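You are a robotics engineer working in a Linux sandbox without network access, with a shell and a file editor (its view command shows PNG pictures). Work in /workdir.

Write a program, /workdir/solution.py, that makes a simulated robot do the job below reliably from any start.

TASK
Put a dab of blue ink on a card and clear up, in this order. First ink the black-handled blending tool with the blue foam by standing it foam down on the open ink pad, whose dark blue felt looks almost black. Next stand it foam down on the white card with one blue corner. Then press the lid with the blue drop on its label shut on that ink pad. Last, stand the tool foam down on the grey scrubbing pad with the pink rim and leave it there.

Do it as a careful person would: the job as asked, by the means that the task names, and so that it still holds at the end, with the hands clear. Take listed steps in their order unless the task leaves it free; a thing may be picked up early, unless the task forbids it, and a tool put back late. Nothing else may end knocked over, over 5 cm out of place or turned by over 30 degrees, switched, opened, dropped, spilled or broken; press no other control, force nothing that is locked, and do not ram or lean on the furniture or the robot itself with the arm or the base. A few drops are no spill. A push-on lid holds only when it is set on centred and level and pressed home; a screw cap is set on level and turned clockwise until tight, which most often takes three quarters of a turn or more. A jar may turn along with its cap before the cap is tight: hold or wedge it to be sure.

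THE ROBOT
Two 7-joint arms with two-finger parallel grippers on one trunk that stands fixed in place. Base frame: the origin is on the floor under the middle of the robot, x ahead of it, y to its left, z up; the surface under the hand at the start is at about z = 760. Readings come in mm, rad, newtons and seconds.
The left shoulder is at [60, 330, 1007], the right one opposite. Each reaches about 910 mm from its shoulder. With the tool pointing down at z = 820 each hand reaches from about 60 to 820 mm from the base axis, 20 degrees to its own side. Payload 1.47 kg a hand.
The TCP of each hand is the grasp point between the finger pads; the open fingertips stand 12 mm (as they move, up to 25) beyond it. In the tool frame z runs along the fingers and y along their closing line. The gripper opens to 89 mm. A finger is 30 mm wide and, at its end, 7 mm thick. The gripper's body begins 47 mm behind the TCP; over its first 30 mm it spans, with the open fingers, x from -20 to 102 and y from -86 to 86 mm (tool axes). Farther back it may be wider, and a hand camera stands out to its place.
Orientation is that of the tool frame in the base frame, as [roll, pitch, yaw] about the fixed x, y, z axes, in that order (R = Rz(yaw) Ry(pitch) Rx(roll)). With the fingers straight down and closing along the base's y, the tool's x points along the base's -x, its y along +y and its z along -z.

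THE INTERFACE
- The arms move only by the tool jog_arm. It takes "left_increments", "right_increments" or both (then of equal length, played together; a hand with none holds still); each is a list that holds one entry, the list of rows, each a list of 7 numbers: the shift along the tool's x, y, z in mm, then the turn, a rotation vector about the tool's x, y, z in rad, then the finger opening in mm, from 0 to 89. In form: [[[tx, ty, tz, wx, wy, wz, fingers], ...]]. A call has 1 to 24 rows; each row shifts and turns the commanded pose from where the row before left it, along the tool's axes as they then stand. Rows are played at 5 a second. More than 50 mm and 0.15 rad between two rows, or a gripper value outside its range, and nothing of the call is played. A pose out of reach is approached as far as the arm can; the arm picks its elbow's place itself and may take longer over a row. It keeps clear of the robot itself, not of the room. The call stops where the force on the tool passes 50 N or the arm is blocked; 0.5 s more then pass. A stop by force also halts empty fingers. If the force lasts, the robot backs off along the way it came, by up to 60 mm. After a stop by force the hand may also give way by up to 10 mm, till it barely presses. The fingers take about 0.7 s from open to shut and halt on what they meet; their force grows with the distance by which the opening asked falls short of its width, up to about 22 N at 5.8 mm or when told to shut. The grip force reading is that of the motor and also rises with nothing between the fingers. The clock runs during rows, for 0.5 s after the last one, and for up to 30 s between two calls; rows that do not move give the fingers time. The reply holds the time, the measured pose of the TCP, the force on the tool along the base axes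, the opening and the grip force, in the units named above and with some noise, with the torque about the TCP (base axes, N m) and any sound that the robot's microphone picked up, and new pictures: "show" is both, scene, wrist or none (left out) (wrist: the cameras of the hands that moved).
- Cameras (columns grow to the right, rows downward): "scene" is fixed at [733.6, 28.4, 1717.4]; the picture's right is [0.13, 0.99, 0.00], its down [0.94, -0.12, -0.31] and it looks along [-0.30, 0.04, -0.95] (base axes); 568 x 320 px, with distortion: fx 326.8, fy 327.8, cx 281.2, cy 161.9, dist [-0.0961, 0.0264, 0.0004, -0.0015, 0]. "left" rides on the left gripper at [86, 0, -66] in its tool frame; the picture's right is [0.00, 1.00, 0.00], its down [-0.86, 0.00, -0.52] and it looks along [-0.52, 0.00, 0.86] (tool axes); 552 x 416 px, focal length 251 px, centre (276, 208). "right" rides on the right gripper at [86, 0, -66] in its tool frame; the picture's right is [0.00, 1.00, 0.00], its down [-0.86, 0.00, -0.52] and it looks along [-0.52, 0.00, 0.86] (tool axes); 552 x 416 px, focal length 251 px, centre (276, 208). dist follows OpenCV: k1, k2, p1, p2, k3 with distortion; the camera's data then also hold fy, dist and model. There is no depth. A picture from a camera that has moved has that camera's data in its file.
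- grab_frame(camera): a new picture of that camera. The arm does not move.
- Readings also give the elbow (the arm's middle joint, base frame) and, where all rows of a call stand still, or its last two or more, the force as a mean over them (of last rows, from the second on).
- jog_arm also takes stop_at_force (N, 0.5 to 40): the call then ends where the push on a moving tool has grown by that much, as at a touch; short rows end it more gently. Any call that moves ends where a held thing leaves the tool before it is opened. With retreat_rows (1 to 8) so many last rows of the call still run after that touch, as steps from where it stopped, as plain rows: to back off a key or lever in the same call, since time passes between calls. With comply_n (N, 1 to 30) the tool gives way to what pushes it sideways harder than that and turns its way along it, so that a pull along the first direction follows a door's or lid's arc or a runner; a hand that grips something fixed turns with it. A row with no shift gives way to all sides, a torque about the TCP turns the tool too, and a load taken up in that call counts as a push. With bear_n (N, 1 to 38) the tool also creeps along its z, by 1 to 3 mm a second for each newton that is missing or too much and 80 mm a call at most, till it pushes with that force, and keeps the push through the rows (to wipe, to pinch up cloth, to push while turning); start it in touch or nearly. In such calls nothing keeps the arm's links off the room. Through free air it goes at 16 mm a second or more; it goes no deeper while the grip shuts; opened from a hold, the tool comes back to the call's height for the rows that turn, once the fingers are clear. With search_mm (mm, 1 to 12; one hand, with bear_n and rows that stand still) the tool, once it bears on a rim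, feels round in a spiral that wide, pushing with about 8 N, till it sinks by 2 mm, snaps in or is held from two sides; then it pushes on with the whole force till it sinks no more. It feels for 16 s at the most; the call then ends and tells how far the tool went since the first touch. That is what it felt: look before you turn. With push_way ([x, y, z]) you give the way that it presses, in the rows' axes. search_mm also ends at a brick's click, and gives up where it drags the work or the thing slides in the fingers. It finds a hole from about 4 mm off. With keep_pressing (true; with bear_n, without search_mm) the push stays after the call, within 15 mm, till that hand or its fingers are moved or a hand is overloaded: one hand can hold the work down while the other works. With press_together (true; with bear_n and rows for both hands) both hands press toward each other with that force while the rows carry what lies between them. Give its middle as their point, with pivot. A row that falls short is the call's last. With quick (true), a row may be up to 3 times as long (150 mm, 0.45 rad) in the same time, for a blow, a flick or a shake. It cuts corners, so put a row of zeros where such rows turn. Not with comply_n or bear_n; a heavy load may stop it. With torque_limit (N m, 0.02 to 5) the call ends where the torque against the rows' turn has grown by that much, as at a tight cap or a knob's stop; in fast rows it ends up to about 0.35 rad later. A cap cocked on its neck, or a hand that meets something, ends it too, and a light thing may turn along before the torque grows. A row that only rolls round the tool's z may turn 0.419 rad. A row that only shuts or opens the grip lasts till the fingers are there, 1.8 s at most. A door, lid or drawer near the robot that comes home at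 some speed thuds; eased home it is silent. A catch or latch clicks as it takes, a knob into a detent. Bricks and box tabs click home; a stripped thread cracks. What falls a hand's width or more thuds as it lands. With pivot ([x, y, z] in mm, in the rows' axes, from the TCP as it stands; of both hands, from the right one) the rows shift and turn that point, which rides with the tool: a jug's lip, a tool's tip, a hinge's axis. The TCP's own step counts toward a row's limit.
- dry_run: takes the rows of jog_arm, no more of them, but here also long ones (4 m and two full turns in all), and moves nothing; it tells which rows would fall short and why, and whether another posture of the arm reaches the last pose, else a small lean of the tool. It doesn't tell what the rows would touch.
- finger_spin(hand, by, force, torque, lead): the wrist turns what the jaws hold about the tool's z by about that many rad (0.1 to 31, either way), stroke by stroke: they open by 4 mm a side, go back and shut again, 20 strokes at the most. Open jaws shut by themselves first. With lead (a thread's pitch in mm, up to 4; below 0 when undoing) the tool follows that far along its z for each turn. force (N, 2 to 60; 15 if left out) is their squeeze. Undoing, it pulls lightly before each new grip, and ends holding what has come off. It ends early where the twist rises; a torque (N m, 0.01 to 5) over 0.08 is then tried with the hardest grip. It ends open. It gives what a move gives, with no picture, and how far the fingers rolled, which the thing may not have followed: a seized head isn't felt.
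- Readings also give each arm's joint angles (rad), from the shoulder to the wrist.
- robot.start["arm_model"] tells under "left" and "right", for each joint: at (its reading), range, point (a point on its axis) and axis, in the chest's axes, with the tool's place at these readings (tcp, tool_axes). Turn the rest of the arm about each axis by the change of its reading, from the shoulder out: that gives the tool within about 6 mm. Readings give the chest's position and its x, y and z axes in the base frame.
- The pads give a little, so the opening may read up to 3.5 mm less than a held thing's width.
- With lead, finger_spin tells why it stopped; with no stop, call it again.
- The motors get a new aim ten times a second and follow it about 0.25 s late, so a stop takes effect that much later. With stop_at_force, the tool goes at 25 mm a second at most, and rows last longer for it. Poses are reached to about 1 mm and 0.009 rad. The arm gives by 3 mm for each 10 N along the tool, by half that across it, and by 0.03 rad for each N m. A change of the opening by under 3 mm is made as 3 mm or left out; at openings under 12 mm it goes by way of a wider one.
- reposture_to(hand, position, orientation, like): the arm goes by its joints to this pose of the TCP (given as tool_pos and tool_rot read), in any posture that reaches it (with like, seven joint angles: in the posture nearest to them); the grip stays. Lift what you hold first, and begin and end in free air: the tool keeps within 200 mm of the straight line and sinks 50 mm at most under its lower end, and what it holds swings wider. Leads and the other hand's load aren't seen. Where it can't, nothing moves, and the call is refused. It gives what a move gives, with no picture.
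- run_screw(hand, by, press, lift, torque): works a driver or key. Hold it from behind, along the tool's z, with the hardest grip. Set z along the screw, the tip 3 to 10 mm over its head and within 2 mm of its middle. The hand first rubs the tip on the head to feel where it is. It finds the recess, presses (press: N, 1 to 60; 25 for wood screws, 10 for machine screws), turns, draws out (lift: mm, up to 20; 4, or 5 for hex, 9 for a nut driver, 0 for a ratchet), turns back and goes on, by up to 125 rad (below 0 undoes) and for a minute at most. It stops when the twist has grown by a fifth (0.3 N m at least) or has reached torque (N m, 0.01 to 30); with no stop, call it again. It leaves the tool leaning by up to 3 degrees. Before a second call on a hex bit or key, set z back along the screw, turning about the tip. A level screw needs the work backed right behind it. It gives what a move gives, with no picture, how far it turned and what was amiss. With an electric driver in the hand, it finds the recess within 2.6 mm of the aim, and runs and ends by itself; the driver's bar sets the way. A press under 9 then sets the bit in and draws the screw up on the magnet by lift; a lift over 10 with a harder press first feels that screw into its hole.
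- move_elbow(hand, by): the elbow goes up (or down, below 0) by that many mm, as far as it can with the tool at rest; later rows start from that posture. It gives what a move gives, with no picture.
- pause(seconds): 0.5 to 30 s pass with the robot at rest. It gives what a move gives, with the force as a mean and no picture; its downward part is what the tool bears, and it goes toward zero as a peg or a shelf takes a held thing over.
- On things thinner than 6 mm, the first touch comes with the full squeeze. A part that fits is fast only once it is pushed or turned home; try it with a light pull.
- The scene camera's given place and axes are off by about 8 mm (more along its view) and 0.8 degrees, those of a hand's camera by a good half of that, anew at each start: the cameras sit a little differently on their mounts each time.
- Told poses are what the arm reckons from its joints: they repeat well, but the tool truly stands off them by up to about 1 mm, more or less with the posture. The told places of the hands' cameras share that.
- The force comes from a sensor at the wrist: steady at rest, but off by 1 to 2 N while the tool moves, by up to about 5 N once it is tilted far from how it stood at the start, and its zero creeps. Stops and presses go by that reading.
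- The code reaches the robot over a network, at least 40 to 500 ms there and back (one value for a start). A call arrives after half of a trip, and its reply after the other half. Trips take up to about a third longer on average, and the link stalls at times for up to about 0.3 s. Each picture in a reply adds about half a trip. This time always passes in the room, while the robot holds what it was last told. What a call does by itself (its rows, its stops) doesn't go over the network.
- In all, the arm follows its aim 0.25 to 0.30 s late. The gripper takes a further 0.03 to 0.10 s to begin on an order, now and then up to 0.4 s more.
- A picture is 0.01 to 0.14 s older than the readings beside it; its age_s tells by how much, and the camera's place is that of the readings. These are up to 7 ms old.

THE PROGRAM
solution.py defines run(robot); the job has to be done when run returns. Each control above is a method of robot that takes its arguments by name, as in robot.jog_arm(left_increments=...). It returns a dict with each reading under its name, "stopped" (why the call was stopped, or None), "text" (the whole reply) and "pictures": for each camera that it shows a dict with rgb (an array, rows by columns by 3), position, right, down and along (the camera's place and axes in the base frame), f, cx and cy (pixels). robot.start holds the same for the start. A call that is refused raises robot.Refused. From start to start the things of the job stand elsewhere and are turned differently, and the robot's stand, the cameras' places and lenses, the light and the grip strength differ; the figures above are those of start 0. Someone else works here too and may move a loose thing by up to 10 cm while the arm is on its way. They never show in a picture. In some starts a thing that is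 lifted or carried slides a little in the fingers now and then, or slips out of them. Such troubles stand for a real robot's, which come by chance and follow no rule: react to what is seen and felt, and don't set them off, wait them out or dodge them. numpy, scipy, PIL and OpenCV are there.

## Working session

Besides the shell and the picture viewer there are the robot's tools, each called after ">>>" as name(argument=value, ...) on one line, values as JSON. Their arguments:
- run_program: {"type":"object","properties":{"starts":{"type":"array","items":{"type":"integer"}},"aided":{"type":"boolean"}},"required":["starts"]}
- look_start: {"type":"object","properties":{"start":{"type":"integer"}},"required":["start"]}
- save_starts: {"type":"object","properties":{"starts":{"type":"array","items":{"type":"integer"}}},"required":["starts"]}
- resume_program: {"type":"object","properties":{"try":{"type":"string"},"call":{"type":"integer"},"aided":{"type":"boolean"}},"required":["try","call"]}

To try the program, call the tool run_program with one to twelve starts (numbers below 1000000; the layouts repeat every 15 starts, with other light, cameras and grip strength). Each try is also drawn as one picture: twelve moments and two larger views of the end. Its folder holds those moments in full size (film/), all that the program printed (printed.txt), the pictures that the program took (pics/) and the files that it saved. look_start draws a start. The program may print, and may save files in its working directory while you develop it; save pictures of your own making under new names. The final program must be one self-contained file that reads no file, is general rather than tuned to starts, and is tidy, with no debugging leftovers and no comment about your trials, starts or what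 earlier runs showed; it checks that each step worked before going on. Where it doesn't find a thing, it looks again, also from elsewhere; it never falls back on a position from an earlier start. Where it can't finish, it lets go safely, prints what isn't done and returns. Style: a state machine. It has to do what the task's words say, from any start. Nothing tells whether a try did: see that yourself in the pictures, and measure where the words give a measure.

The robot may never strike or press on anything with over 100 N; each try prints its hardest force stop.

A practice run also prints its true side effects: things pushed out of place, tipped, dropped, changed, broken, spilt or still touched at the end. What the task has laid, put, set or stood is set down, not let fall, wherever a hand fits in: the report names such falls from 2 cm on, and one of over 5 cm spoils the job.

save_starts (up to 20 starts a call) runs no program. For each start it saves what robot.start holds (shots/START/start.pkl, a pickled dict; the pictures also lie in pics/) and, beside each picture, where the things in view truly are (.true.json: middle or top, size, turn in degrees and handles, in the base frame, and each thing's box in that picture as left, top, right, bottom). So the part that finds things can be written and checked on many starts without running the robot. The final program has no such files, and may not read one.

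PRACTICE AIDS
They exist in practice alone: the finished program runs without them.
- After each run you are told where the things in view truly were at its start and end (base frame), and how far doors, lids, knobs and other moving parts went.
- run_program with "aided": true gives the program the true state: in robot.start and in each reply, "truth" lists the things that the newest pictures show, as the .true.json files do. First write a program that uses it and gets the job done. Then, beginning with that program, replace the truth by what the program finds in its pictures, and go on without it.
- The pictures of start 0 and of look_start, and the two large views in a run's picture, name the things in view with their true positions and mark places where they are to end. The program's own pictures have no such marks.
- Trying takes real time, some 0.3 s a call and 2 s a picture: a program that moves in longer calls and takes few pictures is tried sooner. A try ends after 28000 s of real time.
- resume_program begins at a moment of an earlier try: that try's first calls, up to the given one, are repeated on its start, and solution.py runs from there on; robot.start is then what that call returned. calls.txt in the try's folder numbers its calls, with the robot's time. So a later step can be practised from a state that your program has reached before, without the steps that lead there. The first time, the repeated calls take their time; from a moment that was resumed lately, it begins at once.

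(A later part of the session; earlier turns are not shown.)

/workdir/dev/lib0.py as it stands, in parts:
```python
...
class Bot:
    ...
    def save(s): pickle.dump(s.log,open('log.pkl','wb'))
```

>>> run_program(starts=[15012,30013,45010,60006,75014,90000,105001,120002,135003,150004,165007,180008])

```text
start 15012: the program ran to its end; ended at 324 s after 156 calls; force stops 0; side effects: none; picture: runs/034_start15012/film.png
truly, at the start (base frame, mm): blending tool for blue ink middle [653.0, -106.0, 773.0], turned -84.0 degrees; blue ink pad middle [614.0, 126.0, 768.0], turned 163.0 degrees; white card with a blue corner middle [639.0, -24.0, 761.0], its own corners [[570.0, 31.0, 760.0], [569.0, -77.0, 760.0], [709.0, -78.0, 760.0], [709.0, 30.0, 760.0]], 100% lying open; stamp scrubbing pad middle [570.0, -350.0, 767.0], turned 171.0 degrees; blue foam pad middle [692.0, -101.0, 779.0], turned -84.0 degrees; ink roller middle [617.0, -470.0, 767.0], turned -90.0 degrees
truly, at the end (base frame, mm): blending tool for blue ink middle [570.0, -349.0, 816.0], turned -152.0 degrees; white card with a blue corner middle [639.0, -24.0, 761.0], its own corners [[569.0, 31.0, 760.0], [569.0, -77.0, 760.0], [709.0, -78.0, 760.0], [709.0, 30.0, 760.0]], 100% lying open; stamp scrubbing pad middle [570.0, -350.0, 767.0], turned 171.0 degrees; stamping platform lid middle [628.0, 680.0, 773.0], turned to -0.5 degrees (shut 0.0, open 171.0); ink roller middle [617.0, -470.0, 767.0], turned -90.0 degrees; craft heat tool middle [646.0, -585.0, 785.0], turned -90.0 degrees; stamping platform middle [631.0, 680.0, 769.0], turned -90.0 degrees; cream card middle [620.0, 465.0, 761.0], its own corners [[552.0, 521.0, 760.0], [548.0, 413.0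, 760.0], [688.0, 408.0, 760.0], [692.0, 516.0, 760.0]], 100% lying open; blue foam pad middle [570.0, -349.0, 777.0], turned -152.0 degrees; rubber roller middle [684.0, -470.0, 776.0], turned to 1.8 degrees (shut 0.0, open 360.0)
truly, parts that move: heat tool switch turns from -12 (shut) to 12 (open) degrees: -12 at the start, -12 to -12 on the way, -12 at the end; rubber roller turns from 0 (shut) to 360 (open) degrees: 1.8 at the start, 1.8 to 1.8 on the way, 1.8 at the end; stamping platform lid turns from 0 (shut) to 171 (open) degrees: -0.5 at the start, -0.5 to -0.5 on the way, -0.5 at the end
Done: stand the tool on the ink pad
Done: stand the tool on the card
The lid snapped home.
Done: press the lid shut on the ink pad
Done: leave the tool on the scrubbing pad
All done.

start 30013: the program ran to its end; ended at 280 s after 150 calls; force stops 0; side effects: none; picture: runs/034_start30013/film.png
truly, at the start (base frame, mm): blending tool for blue ink middle [753.0, -56.0, 773.0], turned -84.0 degrees; blue ink pad middle [647.0, 176.0, 768.0], turned 114.0 degrees; white card with a blue corner middle [739.0, 26.0, 761.0], its own corners [[670.0, 81.0, 760.0], [669.0, -27.0, 760.0], [809.0, -28.0, 760.0], [809.0, 80.0, 760.0]], 100% lying open; stamp scrubbing pad middle [612.0, -139.0, 767.0], turned 110.0 degrees; blue foam pad middle [792.0, -51.0, 779.0], turned -84.0 degrees
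truly, at the end (base frame, mm): blending tool for blue ink middle [612.0, -137.0, 816.0], turned -166.0 degrees; white card with a blue corner middle [739.0, 26.0, 761.0], its own corners [[670.0, 81.0, 760.0], [669.0, -27.0, 760.0], [809.0, -28.0, 760.0], [809.0, 80.0, 760.0]], 100% lying open; stamp scrubbing pad middle [612.0, -139.0, 767.0], turned 110.0 degrees; embosser lever middle [717.0, -740.0, 875.0], turned to -0.0 degrees (shut 0.0, open 33.0); cream card middle [720.0, 515.0, 761.0], its own corners [[652.0, 571.0, 760.0], [648.0, 463.0, 760.0], [788.0, 458.0, 760.0], [792.0, 566.0, 760.0]], 100% lying open; stamping platform lid middle [728.0, 730.0, 773.0], turned to -0.5 degrees (shut 0.0, open 171.0); ink roller middle [717.0, -420.0, 767.0], turned -90.0 degrees; craft heat tool middle [746.0, -535.0, 785.0], turned -90.0 degrees; stamping platform middle [731.0, 730.0, 769.0], turned -90.0 degrees; seal embosser middle [737.0, -740.0, 803.0], turned -90.0 degrees; embosser die middle [760.0, -740.0, 783.0], slid to -0.0 (shut 0.0, open 8.0); heat tool switch middle [805.0, -536.0, 815.0], turned to -12.0 degrees (shut -12.0, open 12.0)
truly, parts that move: embosser lever turns from 0 (shut) to 33 (open) degrees: -0 at the start, -0 to -0 on the way, -0 at the end; embosser die slides from 0 (shut) to 8 (open) mm: -0 at the start, -0 to -0 on the way, -0 at the end; heat tool switch turns from -12 (shut) to 12 (open) degrees: -12 at the start, -12 to -12 on the way, -12 at the end; stamping platform lid turns from 0 (shut) to 171 (open) degrees: -0.5 at the start, -0.5 to -0.5 on the way, -0.5 at the end; rubber roller turns from 0 (shut) to 360 (open) degrees: 1.8 at the start, 1.8 to 1.8 on the way, 1.8 at the end; tool stand turntable turns from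 0 (shut) to 360 (open) degrees: -0 at the start, -0 to -0 on the way, -0 at the end
Done: stand the tool on the ink pad
Done: stand the tool on the card
The lid snapped home.
Done: press the lid shut on the ink pad
Done: leave the tool on the scrubbing pad
All done.

start 45010: the program ran to its end; ended at 300 s after 163 calls; force stops 0; side effects: none; picture: runs/034_start45010/film.png
truly, at the start (base frame, mm): blending tool for blue ink middle [753.0, -156.0, 773.0], turned -84.0 degrees; blue ink pad middle [745.0, 58.0, 768.0], turned -59.0 degrees; white card with a blue corner middle [739.0, -74.0, 761.0], its own corners [[670.0, -19.0, 760.0], [669.0, -127.0, 760.0], [809.0, -128.0, 760.0], [809.0, -20.0, 760.0]], 100% lying open; stamp scrubbing pad middle [596.0, -200.0, 767.0], turned 160.0 degrees; cream card middle [720.0, 415.0, 761.0], its own corners [[652.0, 471.0, 760.0], [648.0, 363.0, 760.0], [788.0, 358.0, 760.0], [792.0, 466.0, 760.0]], 100% lying open; blue ink pad lid middle [834.0, 101.0, 767.0], turned -64.0 degrees
truly, at the end (base frame, mm): blending tool for blue ink middle [594.0, -202.0, 816.0], turned 174.0 degrees; white card with a blue corner middle [739.0, -74.0, 761.0], its own corners [[669.0, -19.0, 760.0], [669.0, -127.0, 760.0], [809.0, -128.0, 760.0], [809.0, -20.0, 760.0]], 100% lying open; stamp scrubbing pad middle [596.0, -200.0, 767.0], turned 160.0 degrees; ink roller middle [717.0, -520.0, 767.0], turned -90.0 degrees; stamping platform lid middle [728.0, 630.0, 773.0], turned to -0.5 degrees (shut 0.0, open 171.0); stamping platform middle [731.0, 630.0, 769.0], turned -90.0 degrees; embosser lever middle [717.0, -840.0, 875.0], turned to -0.0 degrees (shut 0.0, open 33.0); craft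 heat tool middle [746.0, -635.0, 785.0], turned -90.0 degrees; cream card middle [720.0, 415.0, 761.0], its own corners [[652.0, 471.0, 760.0], [648.0, 363.0, 760.0], [788.0, 358.0, 760.0], [792.0, 466.0, 760.0]], 100% lying open; heat tool switch middle [805.0, -636.0, 815.0], turned to -12.0 degrees (shut -12.0, open 12.0)
truly, parts that move: embosser lever turns from 0 (shut) to 33 (open) degrees: -0 at the start, -0 to -0 on the way, -0 at the end; heat tool switch turns from -12 (shut) to 12 (open) degrees: -12 at the start, -12 to -12 on the way, -12 at the end; rubber roller turns from 0 (shut) to 360 (open) degrees: 1.8 at the start, 1.8 to 1.8 on the way, 1.8 at the end; stamping platform lid turns from 0 (shut) to 171 (open) degrees: -0.5 at the start, -0.5 to -0.5 on the way, -0.5 at the end
Done: stand the tool on the ink pad
Done: stand the tool on the card
The lid snapped home.
Done: press the lid shut on the ink pad
Done: leave the tool on the scrubbing pad
All done.

start 60006: the program ran to its end; ended at 287 s after 156 calls; force stops 0; side effects: none; picture: runs/034_start60006/film.png
truly, at the start (base frame, mm): blending tool for blue ink middle [703.0, -106.0, 773.0], turned -84.0 degrees; blue ink pad middle [609.0, 91.0, 768.0], turned 123.0 degrees; white card with a blue corner middle [689.0, -24.0, 761.0], its own corners [[620.0, 31.0, 760.0], [619.0, -77.0, 760.0], [759.0, -78.0, 760.0], [759.0, 30.0, 760.0]], 100% lying open; stamp scrubbing pad middle [486.0, -268.0, 767.0], turned -133.0 degrees; blue foam pad middle [742.0, -101.0, 779.0], turned -84.0 degrees
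truly, at the end (base frame, mm): blending tool for blue ink middle [490.0, -268.0, 816.0], turned -151.0 degrees; white card with a blue corner middle [689.0, -24.0, 761.0], its own corners [[620.0, 31.0, 760.0], [618.0, -77.0, 760.0], [758.0, -79.0, 760.0], [759.0, 29.0, 760.0]], 100% lying open; stamp scrubbing pad middle [486.0, -268.0, 767.0], turned -133.0 degrees; stamping platform lid middle [678.0, 680.0, 773.0], turned to -0.5 degrees (shut 0.0, open 171.0); ink roller middle [667.0, -470.0, 767.0], turned -90.0 degrees; stamping platform middle [681.0, 680.0, 769.0], turned -90.0 degrees; cream card middle [670.0, 465.0, 761.0], its own corners [[602.0, 521.0, 760.0], [598.0, 413.0, 760.0], [738.0, 408.0, 760.0], [742.0, 516.0, 760.0]], 100% lying open; blue foam pad middle [490.0, -268.0, 777.0], turned -151.0 degrees
truly, parts that move: heat tool switch turns from -12 (shut) to 12 (open) degrees: -12 at the start, -12 to -12 on the way, -12 at the end; rubber roller turns from 0 (shut) to 360 (open) degrees: 1.8 at the start, 1.8 to 1.8 on the way, 1.8 at the end; stamping platform lid turns from 0 (shut) to 171 (open) degrees: -0.5 at the start, -0.5 to -0.5 on the way, -0.5 at the end
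Done: stand the tool on the ink pad
Done: stand the tool on the card
The lid snapped home.
Done: press the lid shut on the ink pad
Done: leave the tool on the scrubbing pad
All done.

start 75014: the program ran to its end; ended at 311 s after 156 calls; force stops 0; side effects: none; picture: runs/034_start75014/film.png
truly, at the start (base frame, mm): blending tool for blue ink middle [703.0, -106.0, 773.0], turned -84.0 degrees; blue ink pad middle [662.0, 122.0, 768.0], turned 53.0 degrees; white card with a blue corner middle [689.0, -24.0, 761.0], its own corners [[620.0, 31.0, 760.0], [619.0, -77.0, 760.0], [759.0, -78.0, 760.0], [759.0, 30.0, 760.0]], 100% lying open; stamp scrubbing pad middle [525.0, -260.0, 767.0], turned 169.0 degrees; ink roller middle [667.0, -470.0, 767.0], turned -90.0 degrees; blue foam pad middle [742.0, -101.0, 779.0], turned -84.0 degrees; rubber roller middle [734.0, -470.0, 776.0], turned to 1.8 degrees (shut 0.0, open 360.0); blue ink pad lid middle [784.0, 151.0, 767.0], turned -64.0 degrees
truly, at the end (base frame, mm): blending tool for blue ink middle [522.0, -262.0, 816.0], turned -167.0 degrees; white card with a blue corner middle [689.0, -23.0, 761.0], its own corners [[619.0, 30.0, 760.0], [619.0, -78.0, 760.0], [759.0, -77.0, 760.0], [759.0, 31.0, 760.0]], 100% lying open; stamp scrubbing pad middle [525.0, -260.0, 767.0], turned 169.0 degrees; ink roller middle [667.0, -470.0, 767.0], turned -90.0 degrees; stamping platform lid middle [678.0, 680.0, 773.0], turned to -0.5 degrees (shut 0.0, open 171.0); stamping platform middle [681.0, 680.0, 769.0], turned -90.0 degrees; craft heat tool middle [696.0, -585.0, 785.0], turned -90.0 degrees; cream card middle [670.0, 465.0, 761.0], its own corners [[602.0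, 521.0, 760.0], [598.0, 413.0, 760.0], [738.0, 408.0, 760.0], [742.0, 516.0, 760.0]], 100% lying open; heat tool switch middle [755.0, -586.0, 815.0], turned to -12.0 degrees (shut -12.0, open 12.0); seal embosser middle [687.0, -790.0, 803.0], turned -90.0 degrees; rubber roller middle [734.0, -470.0, 776.0], turned to 1.8 degrees (shut 0.0, open 360.0); blue foam pad middle [522.0, -262.0, 777.0], turned -167.0 degrees; embosser die middle [710.0, -790.0, 783.0], slid to -0.0 (shut 0.0, open 8.0)
truly, parts that move: rubber roller turns from 0 (shut) to 360 (open) degrees: 1.8 at the start, 1.8 to 1.8 on the way, 1.8 at the end; heat tool switch turns from -12 (shut) to 12 (open) degrees: -12 at the start, -12 to -12 on the way, -12 at the end; embosser die slides from 0 (shut) to 8 (open) mm: -0 at the start, -0 to -0 on the way, -0 at the end; stamping platform lid turns from 0 (shut) to 171 (open) degrees: -0.5 at the start, -0.5 to -0.5 on the way, -0.5 at the end
Done: stand the tool on the ink pad
Done: stand the tool on the card
The lid snapped home.
Done: press the lid shut on the ink pad
Done: leave the tool on the scrubbing pad
All done.

start 90000: the program ran to its end; ended at 302 s after 153 calls; force stops 0; side effects: none; picture: runs/034_start90000/film.png
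truly, at the start (base frame, mm): blending tool for blue ink middle [703.0, -56.0, 773.0], turned -84.0 degrees; blue ink pad middle [615.0, 142.0, 768.0], turned 81.0 degrees; white card with a blue corner middle [689.0, 26.0, 761.0], its own corners [[620.0, 81.0, 760.0], [619.0, -27.0, 760.0], [759.0, -28.0, 760.0], [759.0, 80.0, 760.0]], 100% lying open; stamp scrubbing pad middle [413.0, -134.0, 767.0], turned 8.0 degrees; ink roller middle [667.0, -420.0, 767.0], turned -90.0 degrees; rubber roller middle [734.0, -420.0, 776.0], turned to 1.8 degrees (shut 0.0, open 360.0); rubber stamp middle [905.0, -250.0, 772.0], turned -76.0 degrees; craft heat tool middle [696.0, -535.0, 785.0], turned -90.0 degrees; black ink pad lid middle [904.0, -115.0, 772.0], turned -106.0 degrees; heat tool switch middle [755.0, -536.0, 815.0], turned to -12.0 degrees (shut -12.0, open 12.0); black ink pad middle [904.0, -115.0, 768.0], turned -106.0 degrees; star stamp middle [905.0, -340.0, 772.0], turned -117.0 degrees
truly, at the end (base frame, mm): blending tool for blue ink middle [412.0, -132.0, 816.0], turned -162.0 degrees; white card with a blue corner middle [689.0, 27.0, 761.0], its own corners [[619.0, 81.0, 760.0], [619.0, -27.0, 760.0], [759.0, -27.0, 760.0], [759.0, 81.0, 760.0]], 100% lying open; stamp scrubbing pad middle [413.0, -134.0, 767.0], turned 8.0 degrees; embosser lever middle [667.0, -740.0, 875.0], turned to -0.0 degrees (shut 0.0, open 33.0); cream card middle [670.0, 515.0, 761.0], its own corners [[602.0, 571.0, 760.0], [598.0, 463.0, 760.0], [738.0, 458.0, 760.0], [742.0, 566.0, 760.0]], 100% lying open; craft heat tool middle [696.0, -535.0, 785.0], turned -90.0 degrees; ink roller middle [667.0, -420.0, 767.0], turned -90.0 degrees; seal embosser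 middle [687.0, -740.0, 803.0], turned -90.0 degrees; embosser die middle [710.0, -740.0, 783.0], slid to -0.0 (shut 0.0, open 8.0); heat tool switch middle [755.0, -536.0, 815.0], turned to -12.0 degrees (shut -12.0, open 12.0); rubber roller middle [734.0, -420.0, 776.0], turned to 1.8 degrees (shut 0.0, open 360.0)
truly, parts that move: rubber roller turns from 0 (shut) to 360 (open) degrees: 1.8 at the start, 1.8 to 1.8 on the way, 1.8 at the end; heat tool switch turns from -12 (shut) to 12 (open) degrees: -12 at the start, -12 to -12 on the way, -12 at the end; embosser lever turns from 0 (shut) to 33 (open) degrees: -0 at the start, -0 to -0 on the way, -0 at the end; embosser die slides from 0 (shut) to 8 (open) mm: -0 at the start, -0 to -0 on the way, -0 at the end; stamping platform lid turns from 0 (shut) to 171 (open) degrees: -0.5 at the start, -0.5 to -0.5 on the way, -0.5 at the end
Done: stand the tool on the ink pad
Done: stand the tool on the card
The lid snapped home.
Done: press the lid shut on the ink pad
Done: leave the tool on the scrubbing pad
All done.

start 105001: the program ran to its end; ended at 322 s after 154 calls; force stops 0; side effects: none; picture: runs/034_start105001/film.png
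truly, at the start (base frame, mm): blending tool for blue ink middle [653.0, -56.0, 773.0], turned -84.0 degrees; blue ink pad middle [645.0, 158.0, 768.0], turned -59.0 degrees; white card with a blue corner middle [639.0, 26.0, 761.0], its own corners [[570.0, 81.0, 760.0], [569.0, -27.0, 760.0], [709.0, -28.0, 760.0], [709.0, 80.0, 760.0]], 100% lying open; stamp scrubbing pad middle [630.0, -244.0, 767.0], turned 73.0 degrees; blue ink pad lid middle [734.0, 201.0, 767.0], turned -64.0 degrees; white gift tag blank middle [785.0, 380.0, 761.0], its own corners [[746.0, 411.0, 760.0], [740.0, 357.0, 760.0], [825.0, 349.0, 760.0], [830.0, 402.0, 760.0]], 100% lying open; red ink pad lid middle [850.0, 255.0, 772.0], turned -79.0 degrees; blue foam pad middle [692.0, -51.0, 779.0], turned -84.0 degrees; red ink pad middle [850.0, 255.0, 768.0], turned -79.0 degrees; yellow ink pad lid middle [854.0, 132.0, 772.0], turned -97.0 degrees; yellow ink pad middle [854.0, 132.0, 768.0], turned -97.0 degrees; cream card middle [620.0, 515.0, 761.0], its own corners [[552.0, 571.0, 760.0], [548.0, 463.0, 760.0], [688.0, 458.0, 760.0], [692.0, 566.0, 760.0]], 100% lying open; kraft gift tag blank middle [782.0, 470.0, 761.0], its own corners [[737.0, 493.0, 760.0], [742.0, 439.0, 760.0], [827.0, 447.0, 760.0], [822.0, 500.0, 760.0]], 100% lying open; ink roller middle [617.0, -420.0, 767.0], turned -90.0 degrees; teal ink pad lid middle [850.0, 10.0, 772.0], turned -87.0 degrees; teal ink pad middle [850.0, 10.0, 768.0], turned -87.0 degrees
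truly, at the end (base frame, mm): blending tool for blue ink middle [631.0, -245.0, 816.0], turned -174.0 degrees; blue ink pad middle [645.0, 161.0, 768.0], turned -59.0 degrees; white card with a blue corner middle [639.0, 26.0, 761.0], its own corners [[570.0, 81.0, 760.0], [569.0, -27.0, 760.0], [709.0, -28.0, 760.0], [709.0, 80.0, 760.0]], 100% lying open; stamp scrubbing pad middle [630.0, -244.0, 767.0], turned 73.0 degrees; cream card middle [620.0, 515.0, 761.0], its own corners [[552.0, 571.0, 760.0], [548.0, 463.0, 760.0], [688.0, 458.0, 760.0], [692.0, 566.0, 760.0]], 100% lying open; craft heat tool middle [646.0, -535.0, 785.0], turned -90.0 degrees; stamping platform lid middle [628.0, 730.0, 773.0], turned to -0.5 degrees (shut 0.0, open 171.0); stamping platform middle [631.0, 730.0, 769.0], turned -90.0 degrees; ink roller middle [617.0, -420.0, 767.0], turned -90.0 degrees; heat tool switch middle [705.0, -536.0, 815.0], turned to -12.0 degrees (shut -12.0, open 12.0); seal embosser middle [637.0, -740.0, 803.0], turned -90.0 degrees; rubber roller middle [684.0, -420.0, 776.0], turned to 1.8 degrees (shut 0.0, open 360.0)
truly, parts that move: heat tool switch turns from -12 (shut) to 12 (open) degrees: -12 at the start, -12 to -12 on the way, -12 at the end; rubber roller turns from 0 (shut) to 360 (open) degrees: 1.8 at the start, 1.8 to 1.8 on the way, 1.8 at the end; stamping platform lid turns from 0 (shut) to 171 (open) degrees: -0.5 at the start, -0.5 to -0.5 on the way, -0.5 at the end
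Done: stand the tool on the ink pad
Done: stand the tool on the card
The lid snapped home.
Done: press the lid shut on the ink pad
Done: leave the tool on the scrubbing pad
All done.

start 120002: the program ran to its end; ended at 302 s after 155 calls; force stops 0; side effects: none; picture: runs/034_start120002/film.png
truly, at the start (base frame, mm): blending tool for blue ink middle [703.0, -106.0, 773.0], turned -84.0 degrees; blue ink pad middle [587.0, 107.0, 768.0], turned 49.0 degrees; white card with a blue corner middle [689.0, -24.0, 761.0], its own corners [[620.0, 31.0, 760.0], [619.0, -77.0, 760.0], [759.0, -78.0, 760.0], [759.0, 30.0, 760.0]], 100% lying open; stamp scrubbing pad middle [447.0, -162.0, 767.0], turned 32.0 degrees; blue ink pad lid middle [784.0, 151.0, 767.0], turned -64.0 degrees; blue foam pad middle [742.0, -101.0, 779.0], turned -84.0 degrees
truly, at the end (base frame, mm): blending tool for blue ink middle [445.0, -165.0, 816.0], turned -145.0 degrees; white card with a blue corner middle [689.0, -24.0, 761.0], its own corners [[620.0, 31.0, 760.0], [619.0, -77.0, 760.0], [759.0, -78.0, 760.0], [759.0, 30.0, 760.0]], 100% lying open; stamp scrubbing pad middle [447.0, -162.0, 767.0], turned 32.0 degrees; embosser lever middle [667.0, -790.0, 875.0], turned to -0.0 degrees (shut 0.0, open 33.0); stamping platform lid middle [678.0, 680.0, 773.0], turned to -0.5 degrees (shut 0.0, open 171.0); ink roller middle [667.0, -470.0, 767.0], turned -90.0 degrees; stamping platform middle [681.0, 680.0, 769.0], turned -90.0 degrees; craft heat tool middle [696.0, -585.0, 785.0], turned -90.0 degrees; cream card middle [670.0, 465.0, 761.0], its own corners [[602.0, 521.0, 760.0], [598.0, 413.0, 760.0], [738.0, 408.0, 760.0],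 [742.0, 516.0, 760.0]], 100% lying open; heat tool switch middle [755.0, -586.0, 815.0], turned to -12.0 degrees (shut -12.0, open 12.0); seal embosser middle [687.0, -790.0, 803.0], turned -90.0 degrees; embosser die middle [710.0, -790.0, 783.0], slid to -0.0 (shut 0.0, open 8.0); rubber roller middle [734.0, -470.0, 776.0], turned to 1.8 degrees (shut 0.0, open 360.0)
truly, parts that move: embosser lever turns from 0 (shut) to 33 (open) degrees: -0 at the start, -0 to -0 on the way, -0 at the end; heat tool switch turns from -12 (shut) to 12 (open) degrees: -12 at the start, -12 to -12 on the way, -12 at the end; embosser die slides from 0 (shut) to 8 (open) mm: -0 at the start, -0 to -0 on the way, -0 at the end; rubber roller turns from 0 (shut) to 360 (open) degrees: 1.8 at the start, 1.8 to 1.8 on the way, 1.8 at the end; stamping platform lid turns from 0 (shut) to 171 (open) degrees: -0.5 at the start, -0.5 to -0.5 on the way, -0.5 at the end
Done: stand the tool on the ink pad
Done: stand the tool on the card
The lid snapped home.
Done: press the lid shut on the ink pad
Done: leave the tool on the scrubbing pad
All done.

start 135003: the program ran to its end; ended at 287 s after 158 calls; force stops 0; side effects: none; picture: runs/034_start135003/film.png
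truly, at the start (base frame, mm): blending tool for blue ink middle [703.0, -106.0, 773.0], turned -84.0 degrees; blue ink pad middle [645.0, 119.0, 768.0], turned -163.0 degrees; white card with a blue corner middle [689.0, -24.0, 761.0], its own corners [[620.0, 31.0, 760.0], [619.0, -77.0, 760.0], [759.0, -78.0, 760.0], [759.0, 30.0, 760.0]], 100% lying open; stamp scrubbing pad middle [570.0, -329.0, 767.0], turned 46.0 degrees; blue foam pad middle [742.0, -101.0, 779.0], turned -84.0 degrees; blue ink pad lid middle [784.0, 151.0, 767.0], turned -64.0 degrees
truly, at the end (base frame, mm): blending tool for blue ink middle [570.0, -330.0, 816.0], turned -163.0 degrees; white card with a blue corner middle [689.0, -23.0, 761.0], its own corners [[619.0, 31.0, 760.0], [618.0, -77.0, 760.0], [758.0, -78.0, 760.0], [759.0, 30.0, 760.0]], 100% lying open; stamp scrubbing pad middle [570.0, -329.0, 767.0], turned 46.0 degrees; ink roller middle [667.0, -470.0, 767.0], turned -90.0 degrees; stamping platform lid middle [678.0, 680.0, 773.0], turned to -0.5 degrees (shut 0.0, open 171.0); stamping platform middle [681.0, 680.0, 769.0], turned -90.0 degrees; cream card middle [670.0, 465.0, 761.0], its own corners [[602.0, 521.0, 760.0], [598.0, 413.0, 760.0], [738.0, 408.0, 760.0], [742.0, 516.0, 760.0]], 100% lying open; blue foam pad middle [570.0, -330.0, 777.0], turned -163.0 degrees; rubber roller middle [734.0, -470.0, 776.0], turned to 1.8 degrees (shut 0.0, open 360.0)
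truly, parts that move: heat tool switch turns from -12 (shut) to 12 (open) degrees: -12 at the start, -12 to -12 on the way, -12 at the end; rubber roller turns from 0 (shut) to 360 (open) degrees: 1.8 at the start, 1.8 to 1.8 on the way, 1.8 at the end; stamping platform lid turns from 0 (shut) to 171 (open) degrees: -0.5 at the start, -0.5 to -0.5 on the way, -0.5 at the end
Done: stand the tool on the ink pad
Done: stand the tool on the card
The lid snapped home.
Done: press the lid shut on the ink pad
Done: leave the tool on the scrubbing pad
All done.

start 150004: the program ran to its end; ended at 339 s after 153 calls; force stops 0; side effects: none; picture: runs/034_start150004/film.png
truly, at the start (base frame, mm): blending tool for blue ink middle [753.0, -156.0, 773.0], turned -84.0 degrees; blue ink pad middle [690.0, 43.0, 768.0], turned -124.0 degrees; white card with a blue corner middle [739.0, -74.0, 761.0], its own corners [[670.0, -19.0, 760.0], [669.0, -127.0, 760.0], [809.0, -128.0, 760.0], [809.0, -20.0, 760.0]], 100% lying open; stamp scrubbing pad middle [655.0, -255.0, 767.0], turned -171.0 degrees
truly, at the end (base frame, mm): blending tool for blue ink middle [655.0, -258.0, 816.0], turned -164.0 degrees; white card with a blue corner middle [739.0, -79.0, 761.0], its own corners [[662.0, -37.0, 760.0], [678.0, -143.0, 760.0], [816.0, -122.0, 760.0], [800.0, -15.0, 760.0]], 100% lying open; stamp scrubbing pad middle [655.0, -255.0, 767.0], turned -171.0 degrees; ink roller middle [717.0, -520.0, 767.0], turned -90.0 degrees; stamping platform lid middle [728.0, 630.0, 773.0], turned to -0.5 degrees (shut 0.0, open 171.0); stamping platform middle [731.0, 630.0, 769.0], turned -90.0 degrees; craft heat tool middle [746.0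, -635.0, 785.0], turned -90.0 degrees; cream card middle [720.0, 415.0, 761.0], its own corners [[652.0, 471.0, 760.0], [648.0, 363.0, 760.0], [788.0, 358.0, 760.0], [792.0, 466.0, 760.0]], 100% lying open; heat tool switch middle [805.0, -636.0, 815.0], turned to -12.0 degrees (shut -12.0, open 12.0); rubber roller middle [784.0, -520.0, 776.0], turned to 1.8 degrees (shut 0.0, open 360.0)
truly, parts that move: heat tool switch turns from -12 (shut) to 12 (open) degrees: -12 at the start, -12 to -12 on the way, -12 at the end; rubber roller turns from 0 (shut) to 360 (open) degrees: 1.8 at the start, 1.8 to 1.8 on the way, 1.8 at the end; stamping platform lid turns from 0 (shut) to 171 (open) degrees: -0.5 at the start, -0.5 to -0.5 on the way, -0.5 at the end
Done: stand the tool on the ink pad
Done: stand the tool on the card
The lid snapped home.
Done: press the lid shut on the ink pad
Done: leave the tool on the scrubbing pad
All done.

start 165007: the program ran to its end; ended at 300 s after 160 calls; force stops 0; side effects: none; picture: runs/034_start165007/film.png
truly, at the start (base frame, mm): blending tool for blue ink middle [753.0, -156.0, 773.0], turned -84.0 degrees; blue ink pad middle [665.0, 48.0, 768.0], turned -7.0 degrees; white card with a blue corner middle [739.0, -74.0, 761.0], its own corners [[670.0, -19.0, 760.0], [669.0, -127.0, 760.0], [809.0, -128.0, 760.0], [809.0, -20.0, 760.0]], 100% lying open; stamp scrubbing pad middle [577.0, -208.0, 767.0], turned -161.0 degrees; ink roller middle [717.0, -520.0, 767.0], turned -90.0 degrees; blue foam pad middle [791.0, -151.0, 779.0], turned -84.0 degrees; rubber roller middle [784.0, -520.0, 776.0], turned to 1.8 degrees (shut 0.0, open 360.0)
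truly, at the end (base frame, mm): blending tool for blue ink middle [577.0, -210.0, 816.0], turned -159.0 degrees; blue ink pad middle [661.0, 50.0, 768.0], turned -6.0 degrees; white card with a blue corner middle [739.0, -74.0, 761.0], its own corners [[669.0, -19.0, 760.0], [669.0, -127.0, 760.0], [808.0, -128.0, 760.0], [809.0, -20.0, 760.0]], 100% lying open; stamp scrubbing pad middle [577.0, -208.0, 767.0], turned -161.0 degrees; ink roller middle [717.0, -520.0, 767.0], turned -90.0 degrees; stamping platform lid middle [728.0, 630.0, 773.0], turned to -0.5 degrees (shut 0.0, open 171.0); stamping platform middle [731.0, 630.0, 769.0], turned -90.0 degrees; embosser lever middle [717.0, -840.0, 875.0], turned to -0.0 degrees (shut 0.0, open 33.0); craft heat tool middle [746.0, -635.0, 785.0], turned -90.0 degrees; cream card middle [720.0, 415.0, 761.0], its own corners [[652.0, 471.0, 760.0], [648.0, 363.0, 760.0], [788.0, 358.0, 760.0], [792.0, 466.0, 760.0]], 100% lying open; heat tool switch middle [805.0, -636.0, 815.0], turned to -12.0 degrees (shut -12.0, open 12.0)
truly, parts that move: rubber roller turns from 0 (shut) to 360 (open) degrees: 1.8 at the start, 1.8 to 1.8 on the way, 1.8 at the end; embosser lever turns from 0 (shut) to 33 (open) degrees: -0 at the start, -0 to -0 on the way, -0 at the end; heat tool switch turns from -12 (shut) to 12 (open) degrees: -12 at the start, -12 to -12 on the way, -12 at the end; stamping platform lid turns from 0 (shut) to 171 (open) degrees: -0.5 at the start, -0.5 to -0.5 on the way, -0.5 at the end
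Done: stand the tool on the ink pad
Done: stand the tool on the card
The lid snapped home.
Done: press the lid shut on the ink pad
Done: leave the tool on the scrubbing pad
All done.

start 180008: the program ran to its end; ended at 355 s after 202 calls; force stops 0; side effects: none; picture: runs/034_start180008/film.png
truly, at the start (base frame, mm): blending tool for blue ink middle [753.0, -106.0, 773.0], turned -84.0 degrees; blue ink pad middle [698.0, 98.0, 768.0], turned 51.0 degrees; white card with a blue corner middle [739.0, -24.0, 761.0], its own corners [[670.0, 31.0, 760.0], [669.0, -77.0, 760.0], [809.0, -78.0, 760.0], [809.0, 30.0, 760.0]], 100% lying open; stamp scrubbing pad middle [517.0, -241.0, 767.0], turned 21.0 degrees; ink roller middle [717.0, -470.0, 767.0], turned -90.0 degrees; rubber roller middle [784.0, -470.0, 776.0], turned to 1.8 degrees (shut 0.0, open 360.0); blue foam pad middle [792.0, -101.0, 779.0], turned -84.0 degrees; craft heat tool middle [746.0, -585.0, 785.0], turned -90.0 degrees; heat tool switch middle [805.0, -586.0, 815.0], turned to -12.0 degrees (shut -12.0, open 12.0)
truly, at the end (base frame, mm): blending tool for blue ink middle [517.0, -242.0, 816.0], turned -179.0 degrees; white card with a blue corner middle [739.0, -24.0, 761.0], its own corners [[669.0, 31.0, 760.0], [669.0, -77.0, 760.0], [809.0, -78.0, 760.0], [809.0, 30.0, 760.0]], 100% lying open; stamp scrubbing pad middle [517.0, -241.0, 767.0], turned 21.0 degrees; ink roller middle [717.0, -470.0, 767.0], turned -90.0 degrees; stamping platform lid middle [728.0, 680.0, 773.0], turned to -0.5 degrees (shut 0.0, open 171.0); stamping platform middle [731.0, 680.0, 769.0], turned -90.0 degrees; cream card middle [720.0, 465.0, 761.0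], its own corners [[652.0, 521.0, 760.0], [648.0, 413.0, 760.0], [788.0, 408.0, 760.0], [792.0, 516.0, 760.0]], 100% lying open; craft heat tool middle [746.0, -585.0, 785.0], turned -90.0 degrees; blue foam pad middle [517.0, -242.0, 777.0], turned -179.0 degrees
truly, parts that move: rubber roller turns from 0 (shut) to 360 (open) degrees: 1.8 at the start, 1.8 to 1.8 on the way, 1.8 at the end; heat tool switch turns from -12 (shut) to 12 (open) degrees: -12 at the start, -12 to -12 on the way, -12 at the end; stamping platform lid turns from 0 (shut) to 171 (open) degrees: -0.5 at the start, -0.5 to -0.5 on the way, -0.5 at the end
Done: stand the tool on the ink pad
Done: stand the tool on the card
seat_lid: the lid slipped out of the fingers
seat_lid: the ink pad is not where it was
The lid snapped home.
Done: press the lid shut on the ink pad
Done: leave the tool on the scrubbing pad
All done.
```

```bash
cd /workdir && cat dev/ends.py | head -50; cat dev/dab.py | head -50; python dev/ends.py 034; ls runs/034_start180008 runs/034_start180008/film; cat runs/034_start180008/printed.txt
```

```text
import sys,glob,re,os
from PIL import Image,ImageDraw
runs=[d for p in sys.argv[1:] for d in sorted(glob.glob(f'/workdir/runs/{p}*'))]
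W,H=300,226
sheet=Image.new('RGB',(W*3+362,H*len(runs)))
for r,d in enumerate(runs):
    pics=sorted(f for f in glob.glob(d+'/pics/*.png') if not os.path.basename(f).startswith('000'))
    num=[int(os.path.basename(f)[:3]) for f in pics]
    k=max(range(len(pics)//2,len(pics)),key=lambda i:num[i]-num[i-1])
    ims=[pics[min(17,len(pics)-1)],pics[k],pics[-1]]
    for c,f in enumerate(ims):
        im=Image.open(f).convert('RGB'); im=im.crop((126,90,426,316)); sheet.paste(im,(c*W,r*H))
    end=Image.open(sorted(glob.glob(d+'/film/*'))[-1]).convert('RGB').crop((110,90,560,371)).resize((362,H),Image.LANCZOS)
    sheet.paste(end,(3*W,r*H))
    ImageDraw.Draw(sheet).text((3,r*H+3),os.path.basename(d),fill='yellow')
sheet.save('/workdir/dev/ends.png')
import glob,sys,re,os
import numpy as np, cv2
from PIL import Image
def dab(d):
    e=np.array(Image.open(sorted(glob.glob(d+'/film/*'))[-1]).convert('RGB'))
    m=(e.min(2)>185).astype(np.uint8); m[:, :200]=0; m[:,450:]=0; m[:120]=0;m[340:]=0
    n,l,st,ce=cv2.connectedComponentsWithStats(m); k=1+st[1:,4].argmax()
    mask=np.zeros_like(m); cv2.fillConvexPoly(mask,cv2.convexHull(np.argwhere(l==k)[:,::-1].astype(np.int32)),1)
    inner=cv2.distanceTransform(mask,cv2.DIST_L2,5); core=inner>0.5*inner.max()
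    r=cv2.blur(e[...,0].astype(np.float32),(5,5)); w=np.median(r[inner>4])
    return w, w-r[core].min()
if __name__=='__main__':
  for p in sys.argv[1:]:
    for d in sorted(glob.glob(f'/workdir/runs/{p}*')):
        w,c=dab(d); extra=''
        if os.path.exists(d+'/moves.txt'):
            L=open(d+'/moves.txt').read().split('\n')
            t=lambda l:float(re.search(r' t ([\d.]+)',l).group(1))
            T=[i for i,l in enumerate(L) if 'place_tool' in l and 'stopped' in l]
            for i in T[:2]:
                g=[j for j in range(i+1,len(L)) if 'place_tool' in L[j] and 'grip 0' in L[j]]
                extra+=f" | F {re.search(r' F (.*?) T',L[i]).group(1)} off {re.search(r'off (.*?) F',L[i]).group(1)} stood {t(L[g[0]])-t(L[i]) if g else 0:.0f}s"
        print(os.path.basename(d),f'white {w:.0f} dab {c:.0f}',extra)
runs/034_start180008:
calls.txt
film
film.png
pics
printed.txt
solution.py

runs/034_start180008/film:
00_0s.png
01_20s.png
02_48s.png
03_70s.png
04_90s.png
05_117s.png
06_139s.png
07_177s.png
08_212s.png
09_251s.png
10_313s.png
11_355s.png
Done: stand the tool on the ink pad
Done: stand the tool on the card
seat_lid: the lid slipped out of the fingers
seat_lid: the ink pad is not where it was
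The lid snapped home.
Done: press the lid shut on the ink pad
Done: leave the tool on the scrubbing pad
All done.
```

View /workdir/dev/ends.png

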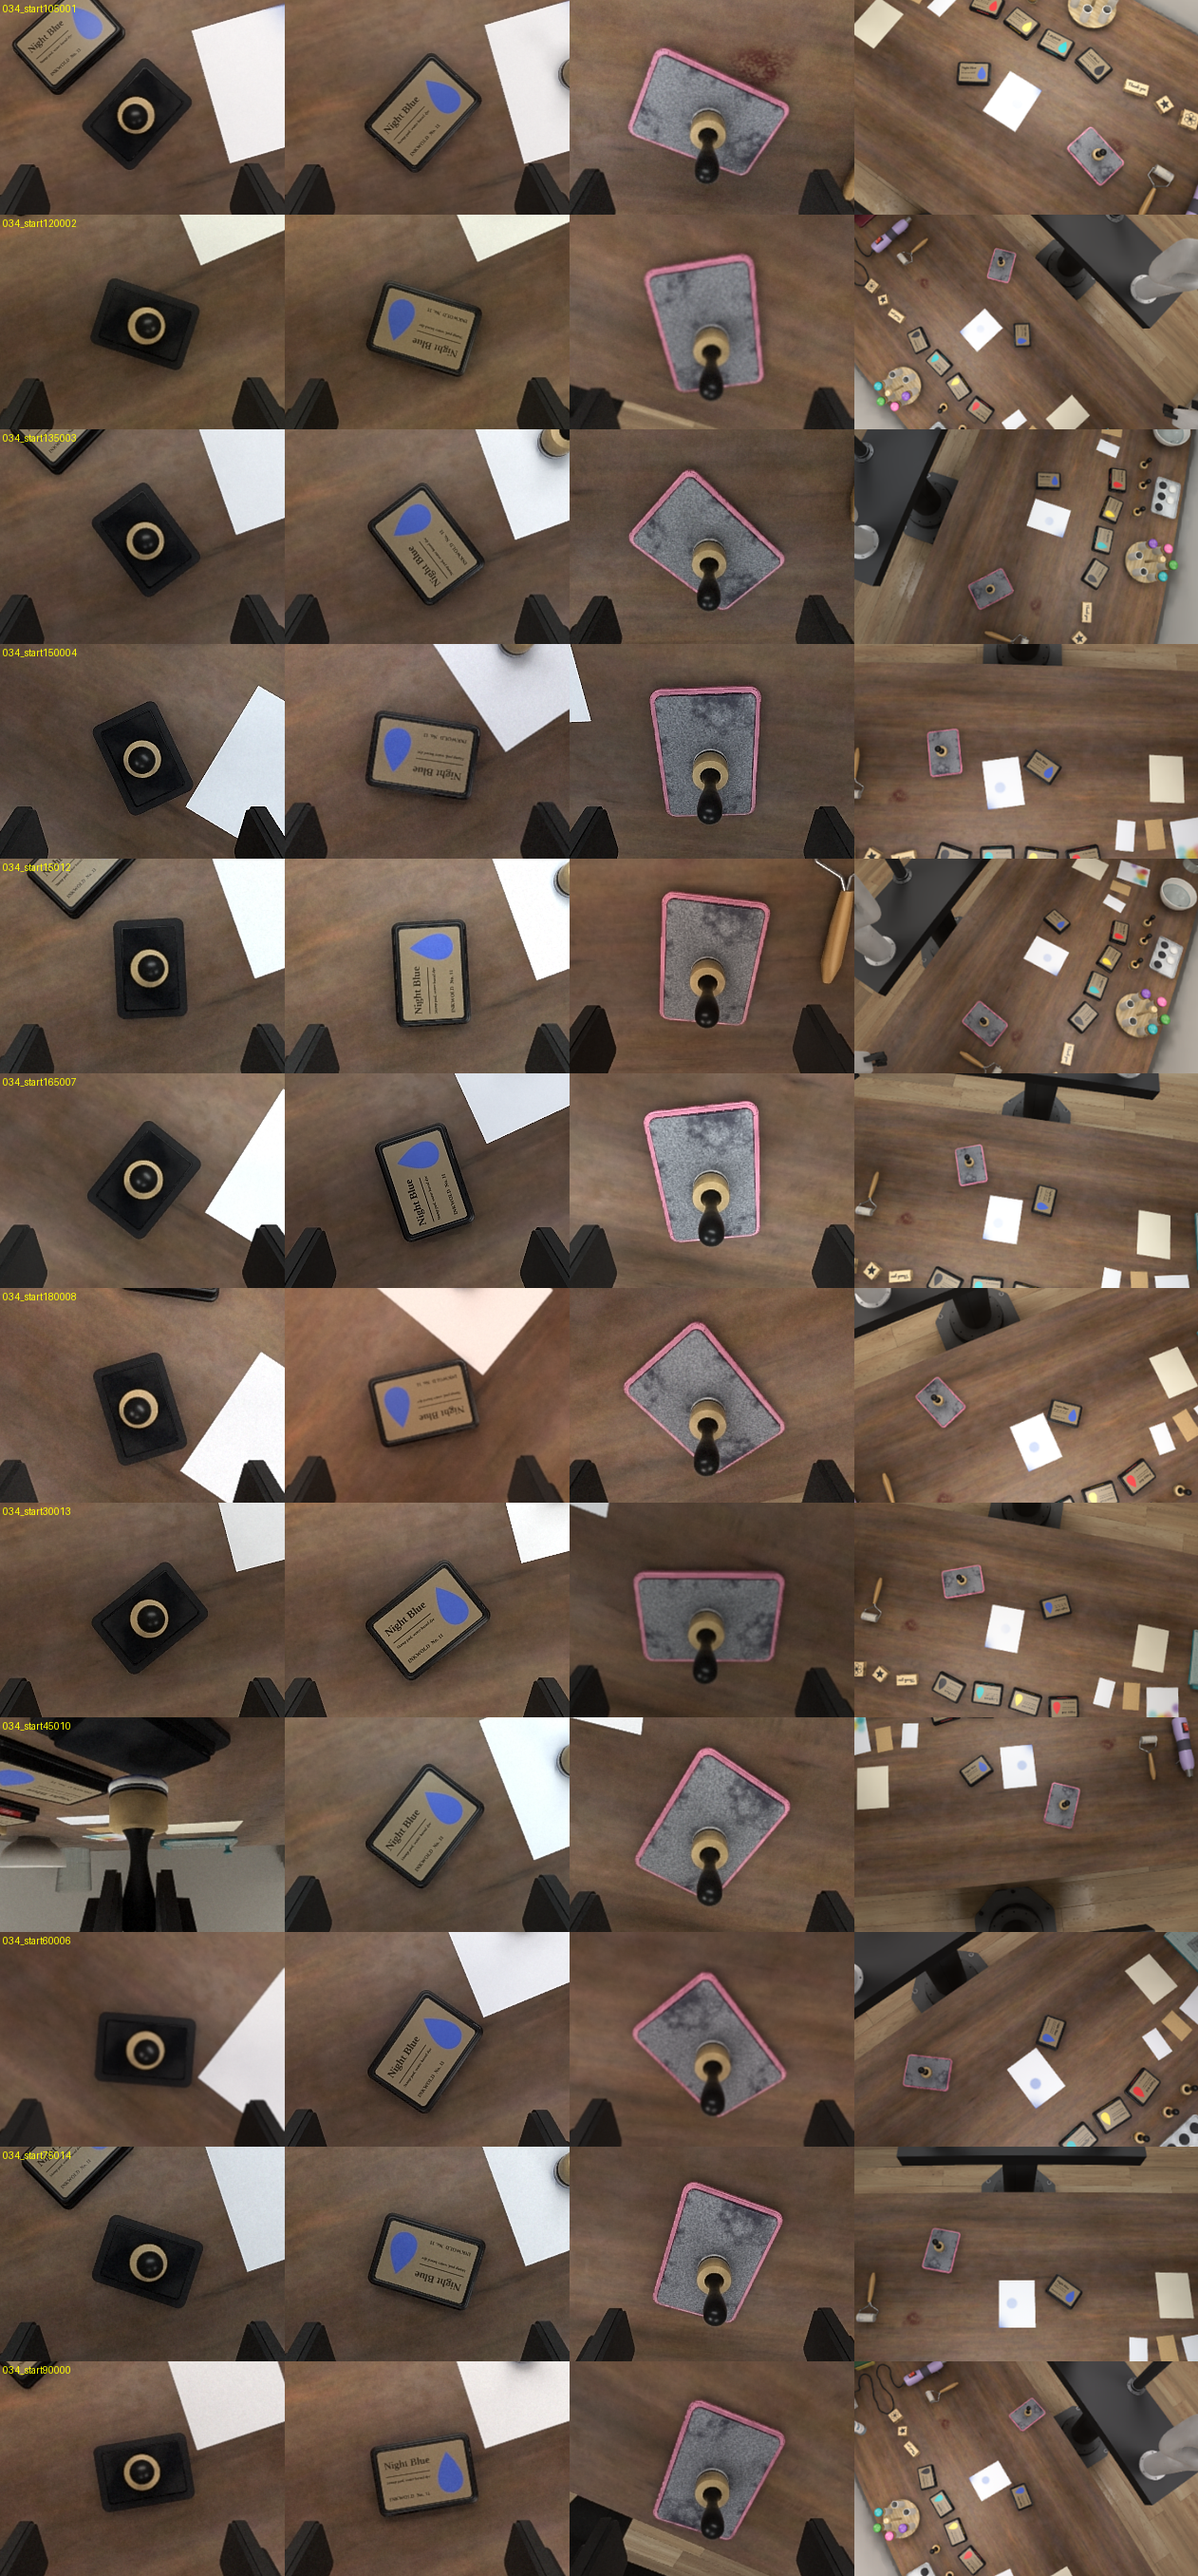

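```bash
cd /workdir && python dev/dab.py 034; ls runs/034_start180008/pics | grep png | tr '\n' ' '; echo; sed -n 85,175p runs/034_start180008/calls.txt | cut -c1-170; cat dev/mont.py | head -30
```

```text
034_start105001 white 255 dab 5 
034_start120002 white 252 dab 16 
034_start135003 white 238 dab 22 
034_start150004 white 250 dab 31 
034_start15012 white 245 dab 26 
034_start165007 white 255 dab 13 
034_start180008 white 255 dab 38 
034_start30013 white 248 dab 12 
034_start45010 white 242 dab 42 
034_start60006 white 243 dab 63 
034_start75014 white 245 dab 37 
034_start90000 white 252 dab 45 
000_left.png 000_right.png 000_scene.png 005_left.png 009_left.png 013_left.png 015_left.png 018_left.png 021_left.png 028_right.png 032_right.png 036_right.png 038_right.png 041_right.png 044_right.png 050_right.png 052_right.png 056_right.png 058_right.png 068_right.png 081_right.png 083_right.png 087_right.png 089_right.png 096_right.png 104_right.png 107_right.png 113_left.png 116_left.png 118_left.png 130_left.png 132_left.png 135_left.png 139_left.png 145_left.png 152_left.png 154_left.png 158_left.png 161_left.png 163_left.png 170_left.png 172_left.png 181_left.png 185_left.png 204_left.png 206_left.png 208_left.png 212_left.png 214_left.png 221_left.png 231_right.png 236_right.png 
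85 169.3 s jog_arm
86 172.6 s reposture_to
87 174.5 s reposture_to
88 177.1 s jog_arm
89 177.2 s grab_frame
90 178.5 s jog_arm
91 180.7 s jog_arm
92 180.8 s grab_frame
93 184.2 s jog_arm
94 184.2 s grab_frame
95 185.5 s jog_arm
96 188.7 s jog_arm
97 190.5 s jog_arm
98 191.7 s jog_arm
99 194.1 s jog_arm
100 195.4 s jog_arm
101 196.8 s jog_arm
102 198.2 s jog_arm
103 200.4 s jog_arm
104 200.5 s grab_frame
105 203.2 s jog_arm
106 203.3 s grab_frame
107 204.6 s jog_arm
108 207.2 s jog_arm
109 207.3 s grab_frame
110 208.6 s jog_arm
111 211.8 s jog_arm
112 211.9 s grab_frame
113 213.2 s jog_arm
114 216.4 s jog_arm
115 217.8 s jog_arm
116 219.0 s jog_arm
117 221.0 s jog_arm
118 221.0 s grab_frame
119 223.9 s jog_arm
120 228.1 s jog_arm
121 229.3 s jog_arm
122 230.9 s jog_arm
123 233.1 s jog_arm
124 233.1 s grab_frame
125 235.5 s jog_arm
126 235.6 s grab_frame
127 236.9 s jog_arm
128 239.3 s jog_arm
129 239.4 s grab_frame
130 240.7 s jog_arm
131 243.3 s jog_arm
132 243.4 s grab_frame
133 246.6 s jog_arm
134 246.7 s grab_frame
135 248.0 s jog_arm
136 251.2 s jog_arm
137 252.9 s jog_arm
138 254.1 s jog_arm
139 257.9 s jog_arm
140 258.0 s grab_frame
141 259.5 s jog_arm
142 259.6 s grab_frame
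143 260.9 s jog_arm
144 262.1 s jog_arm
145 264.5 s jog_arm
146 267.1 s jog_arm
147 268.3 s jog_arm
148 269.9 s jog_arm
149 274.3 s jog_arm
150 274.4 s grab_frame
151 275.7 s jog_arm
152 278.9 s jog_arm
153 279.0 s grab_frame
154 280.3 s jog_arm
155 281.5 s jog_arm
156 282.7 s jog_arm
157 283.9 s jog_arm
158 285.1 s jog_arm
159 286.3 s jog_arm
160 287.5 s jog_arm
161 288.7 s jog_arm
162 289.9 s jog_arm
163 291.1 s jog_arm
164 292.3 s jog_arm
165 293.5 s jog_arm
166 294.7 s jog_arm
167 295.9 s jog_arm
168 298.9 s jog_arm
169 300.3 s jog_arm
170 303.5 s jog_arm
171 303.6 s grab_frame
172 305.9 s jog_arm
173 305.9 s grab_frame
174 308.4 s jog_arm
175 308.5 s grab_frame
import cv2,numpy as np,sys,json
ims=[]
for s in range(15):
    im=cv2.imread(f'shots/{s}/pics/000_scene.png'); cv2.putText(im,str(s),(5,20),0,0.7,(0,255,255),2); ims.append(im)
ims.append(np.zeros_like(ims[0]))
for k in range(2):
    a=ims[k*8:k*8+8]
    cv2.imwrite(f'dev/m{k}.png',np.vstack([np.hstack(a[i:i+2]) for i in range(0,8,2)]))
for s in range(15):
    T={}
    for c in ('scene','left','right'):
        for t in json.load(open(f'shots/{s}/pics/000_{c}.true.json'))['things']:
            T.setdefault(t['name'],t)
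    print('---',s, json.load(open(f'shots/{s}/pics/000_scene.json'))['position'])
    for n,t in sorted(T.items()):
        print('  ',n,t['centre'],t.get('size'),t.get('yaw'),t.get('tilt'),t.get('foot_top_z'), t.get('own_corners',''))
```

```bash
cd /workdir && python - <<'E'
from PIL import Image,ImageDraw
names='113 116 118 130 132 135 139 145 152 154 158 161 163 170 172 181'.split()
W,H=414,312
s=Image.new('RGB',(W*4,H*4))
for i,n in enumerate(names):
    im=Image.open(f'runs/034_start180008/pics/{n}_left.png').convert('RGB').resize((W,H),Image.LANCZOS)
    ImageDraw.Draw(im).text((4,4),n,fill='yellow')
    s.paste(im,(i%4*W,i//4*H))
s.save('dev/a.png')
E
```

```text
(no output)
```

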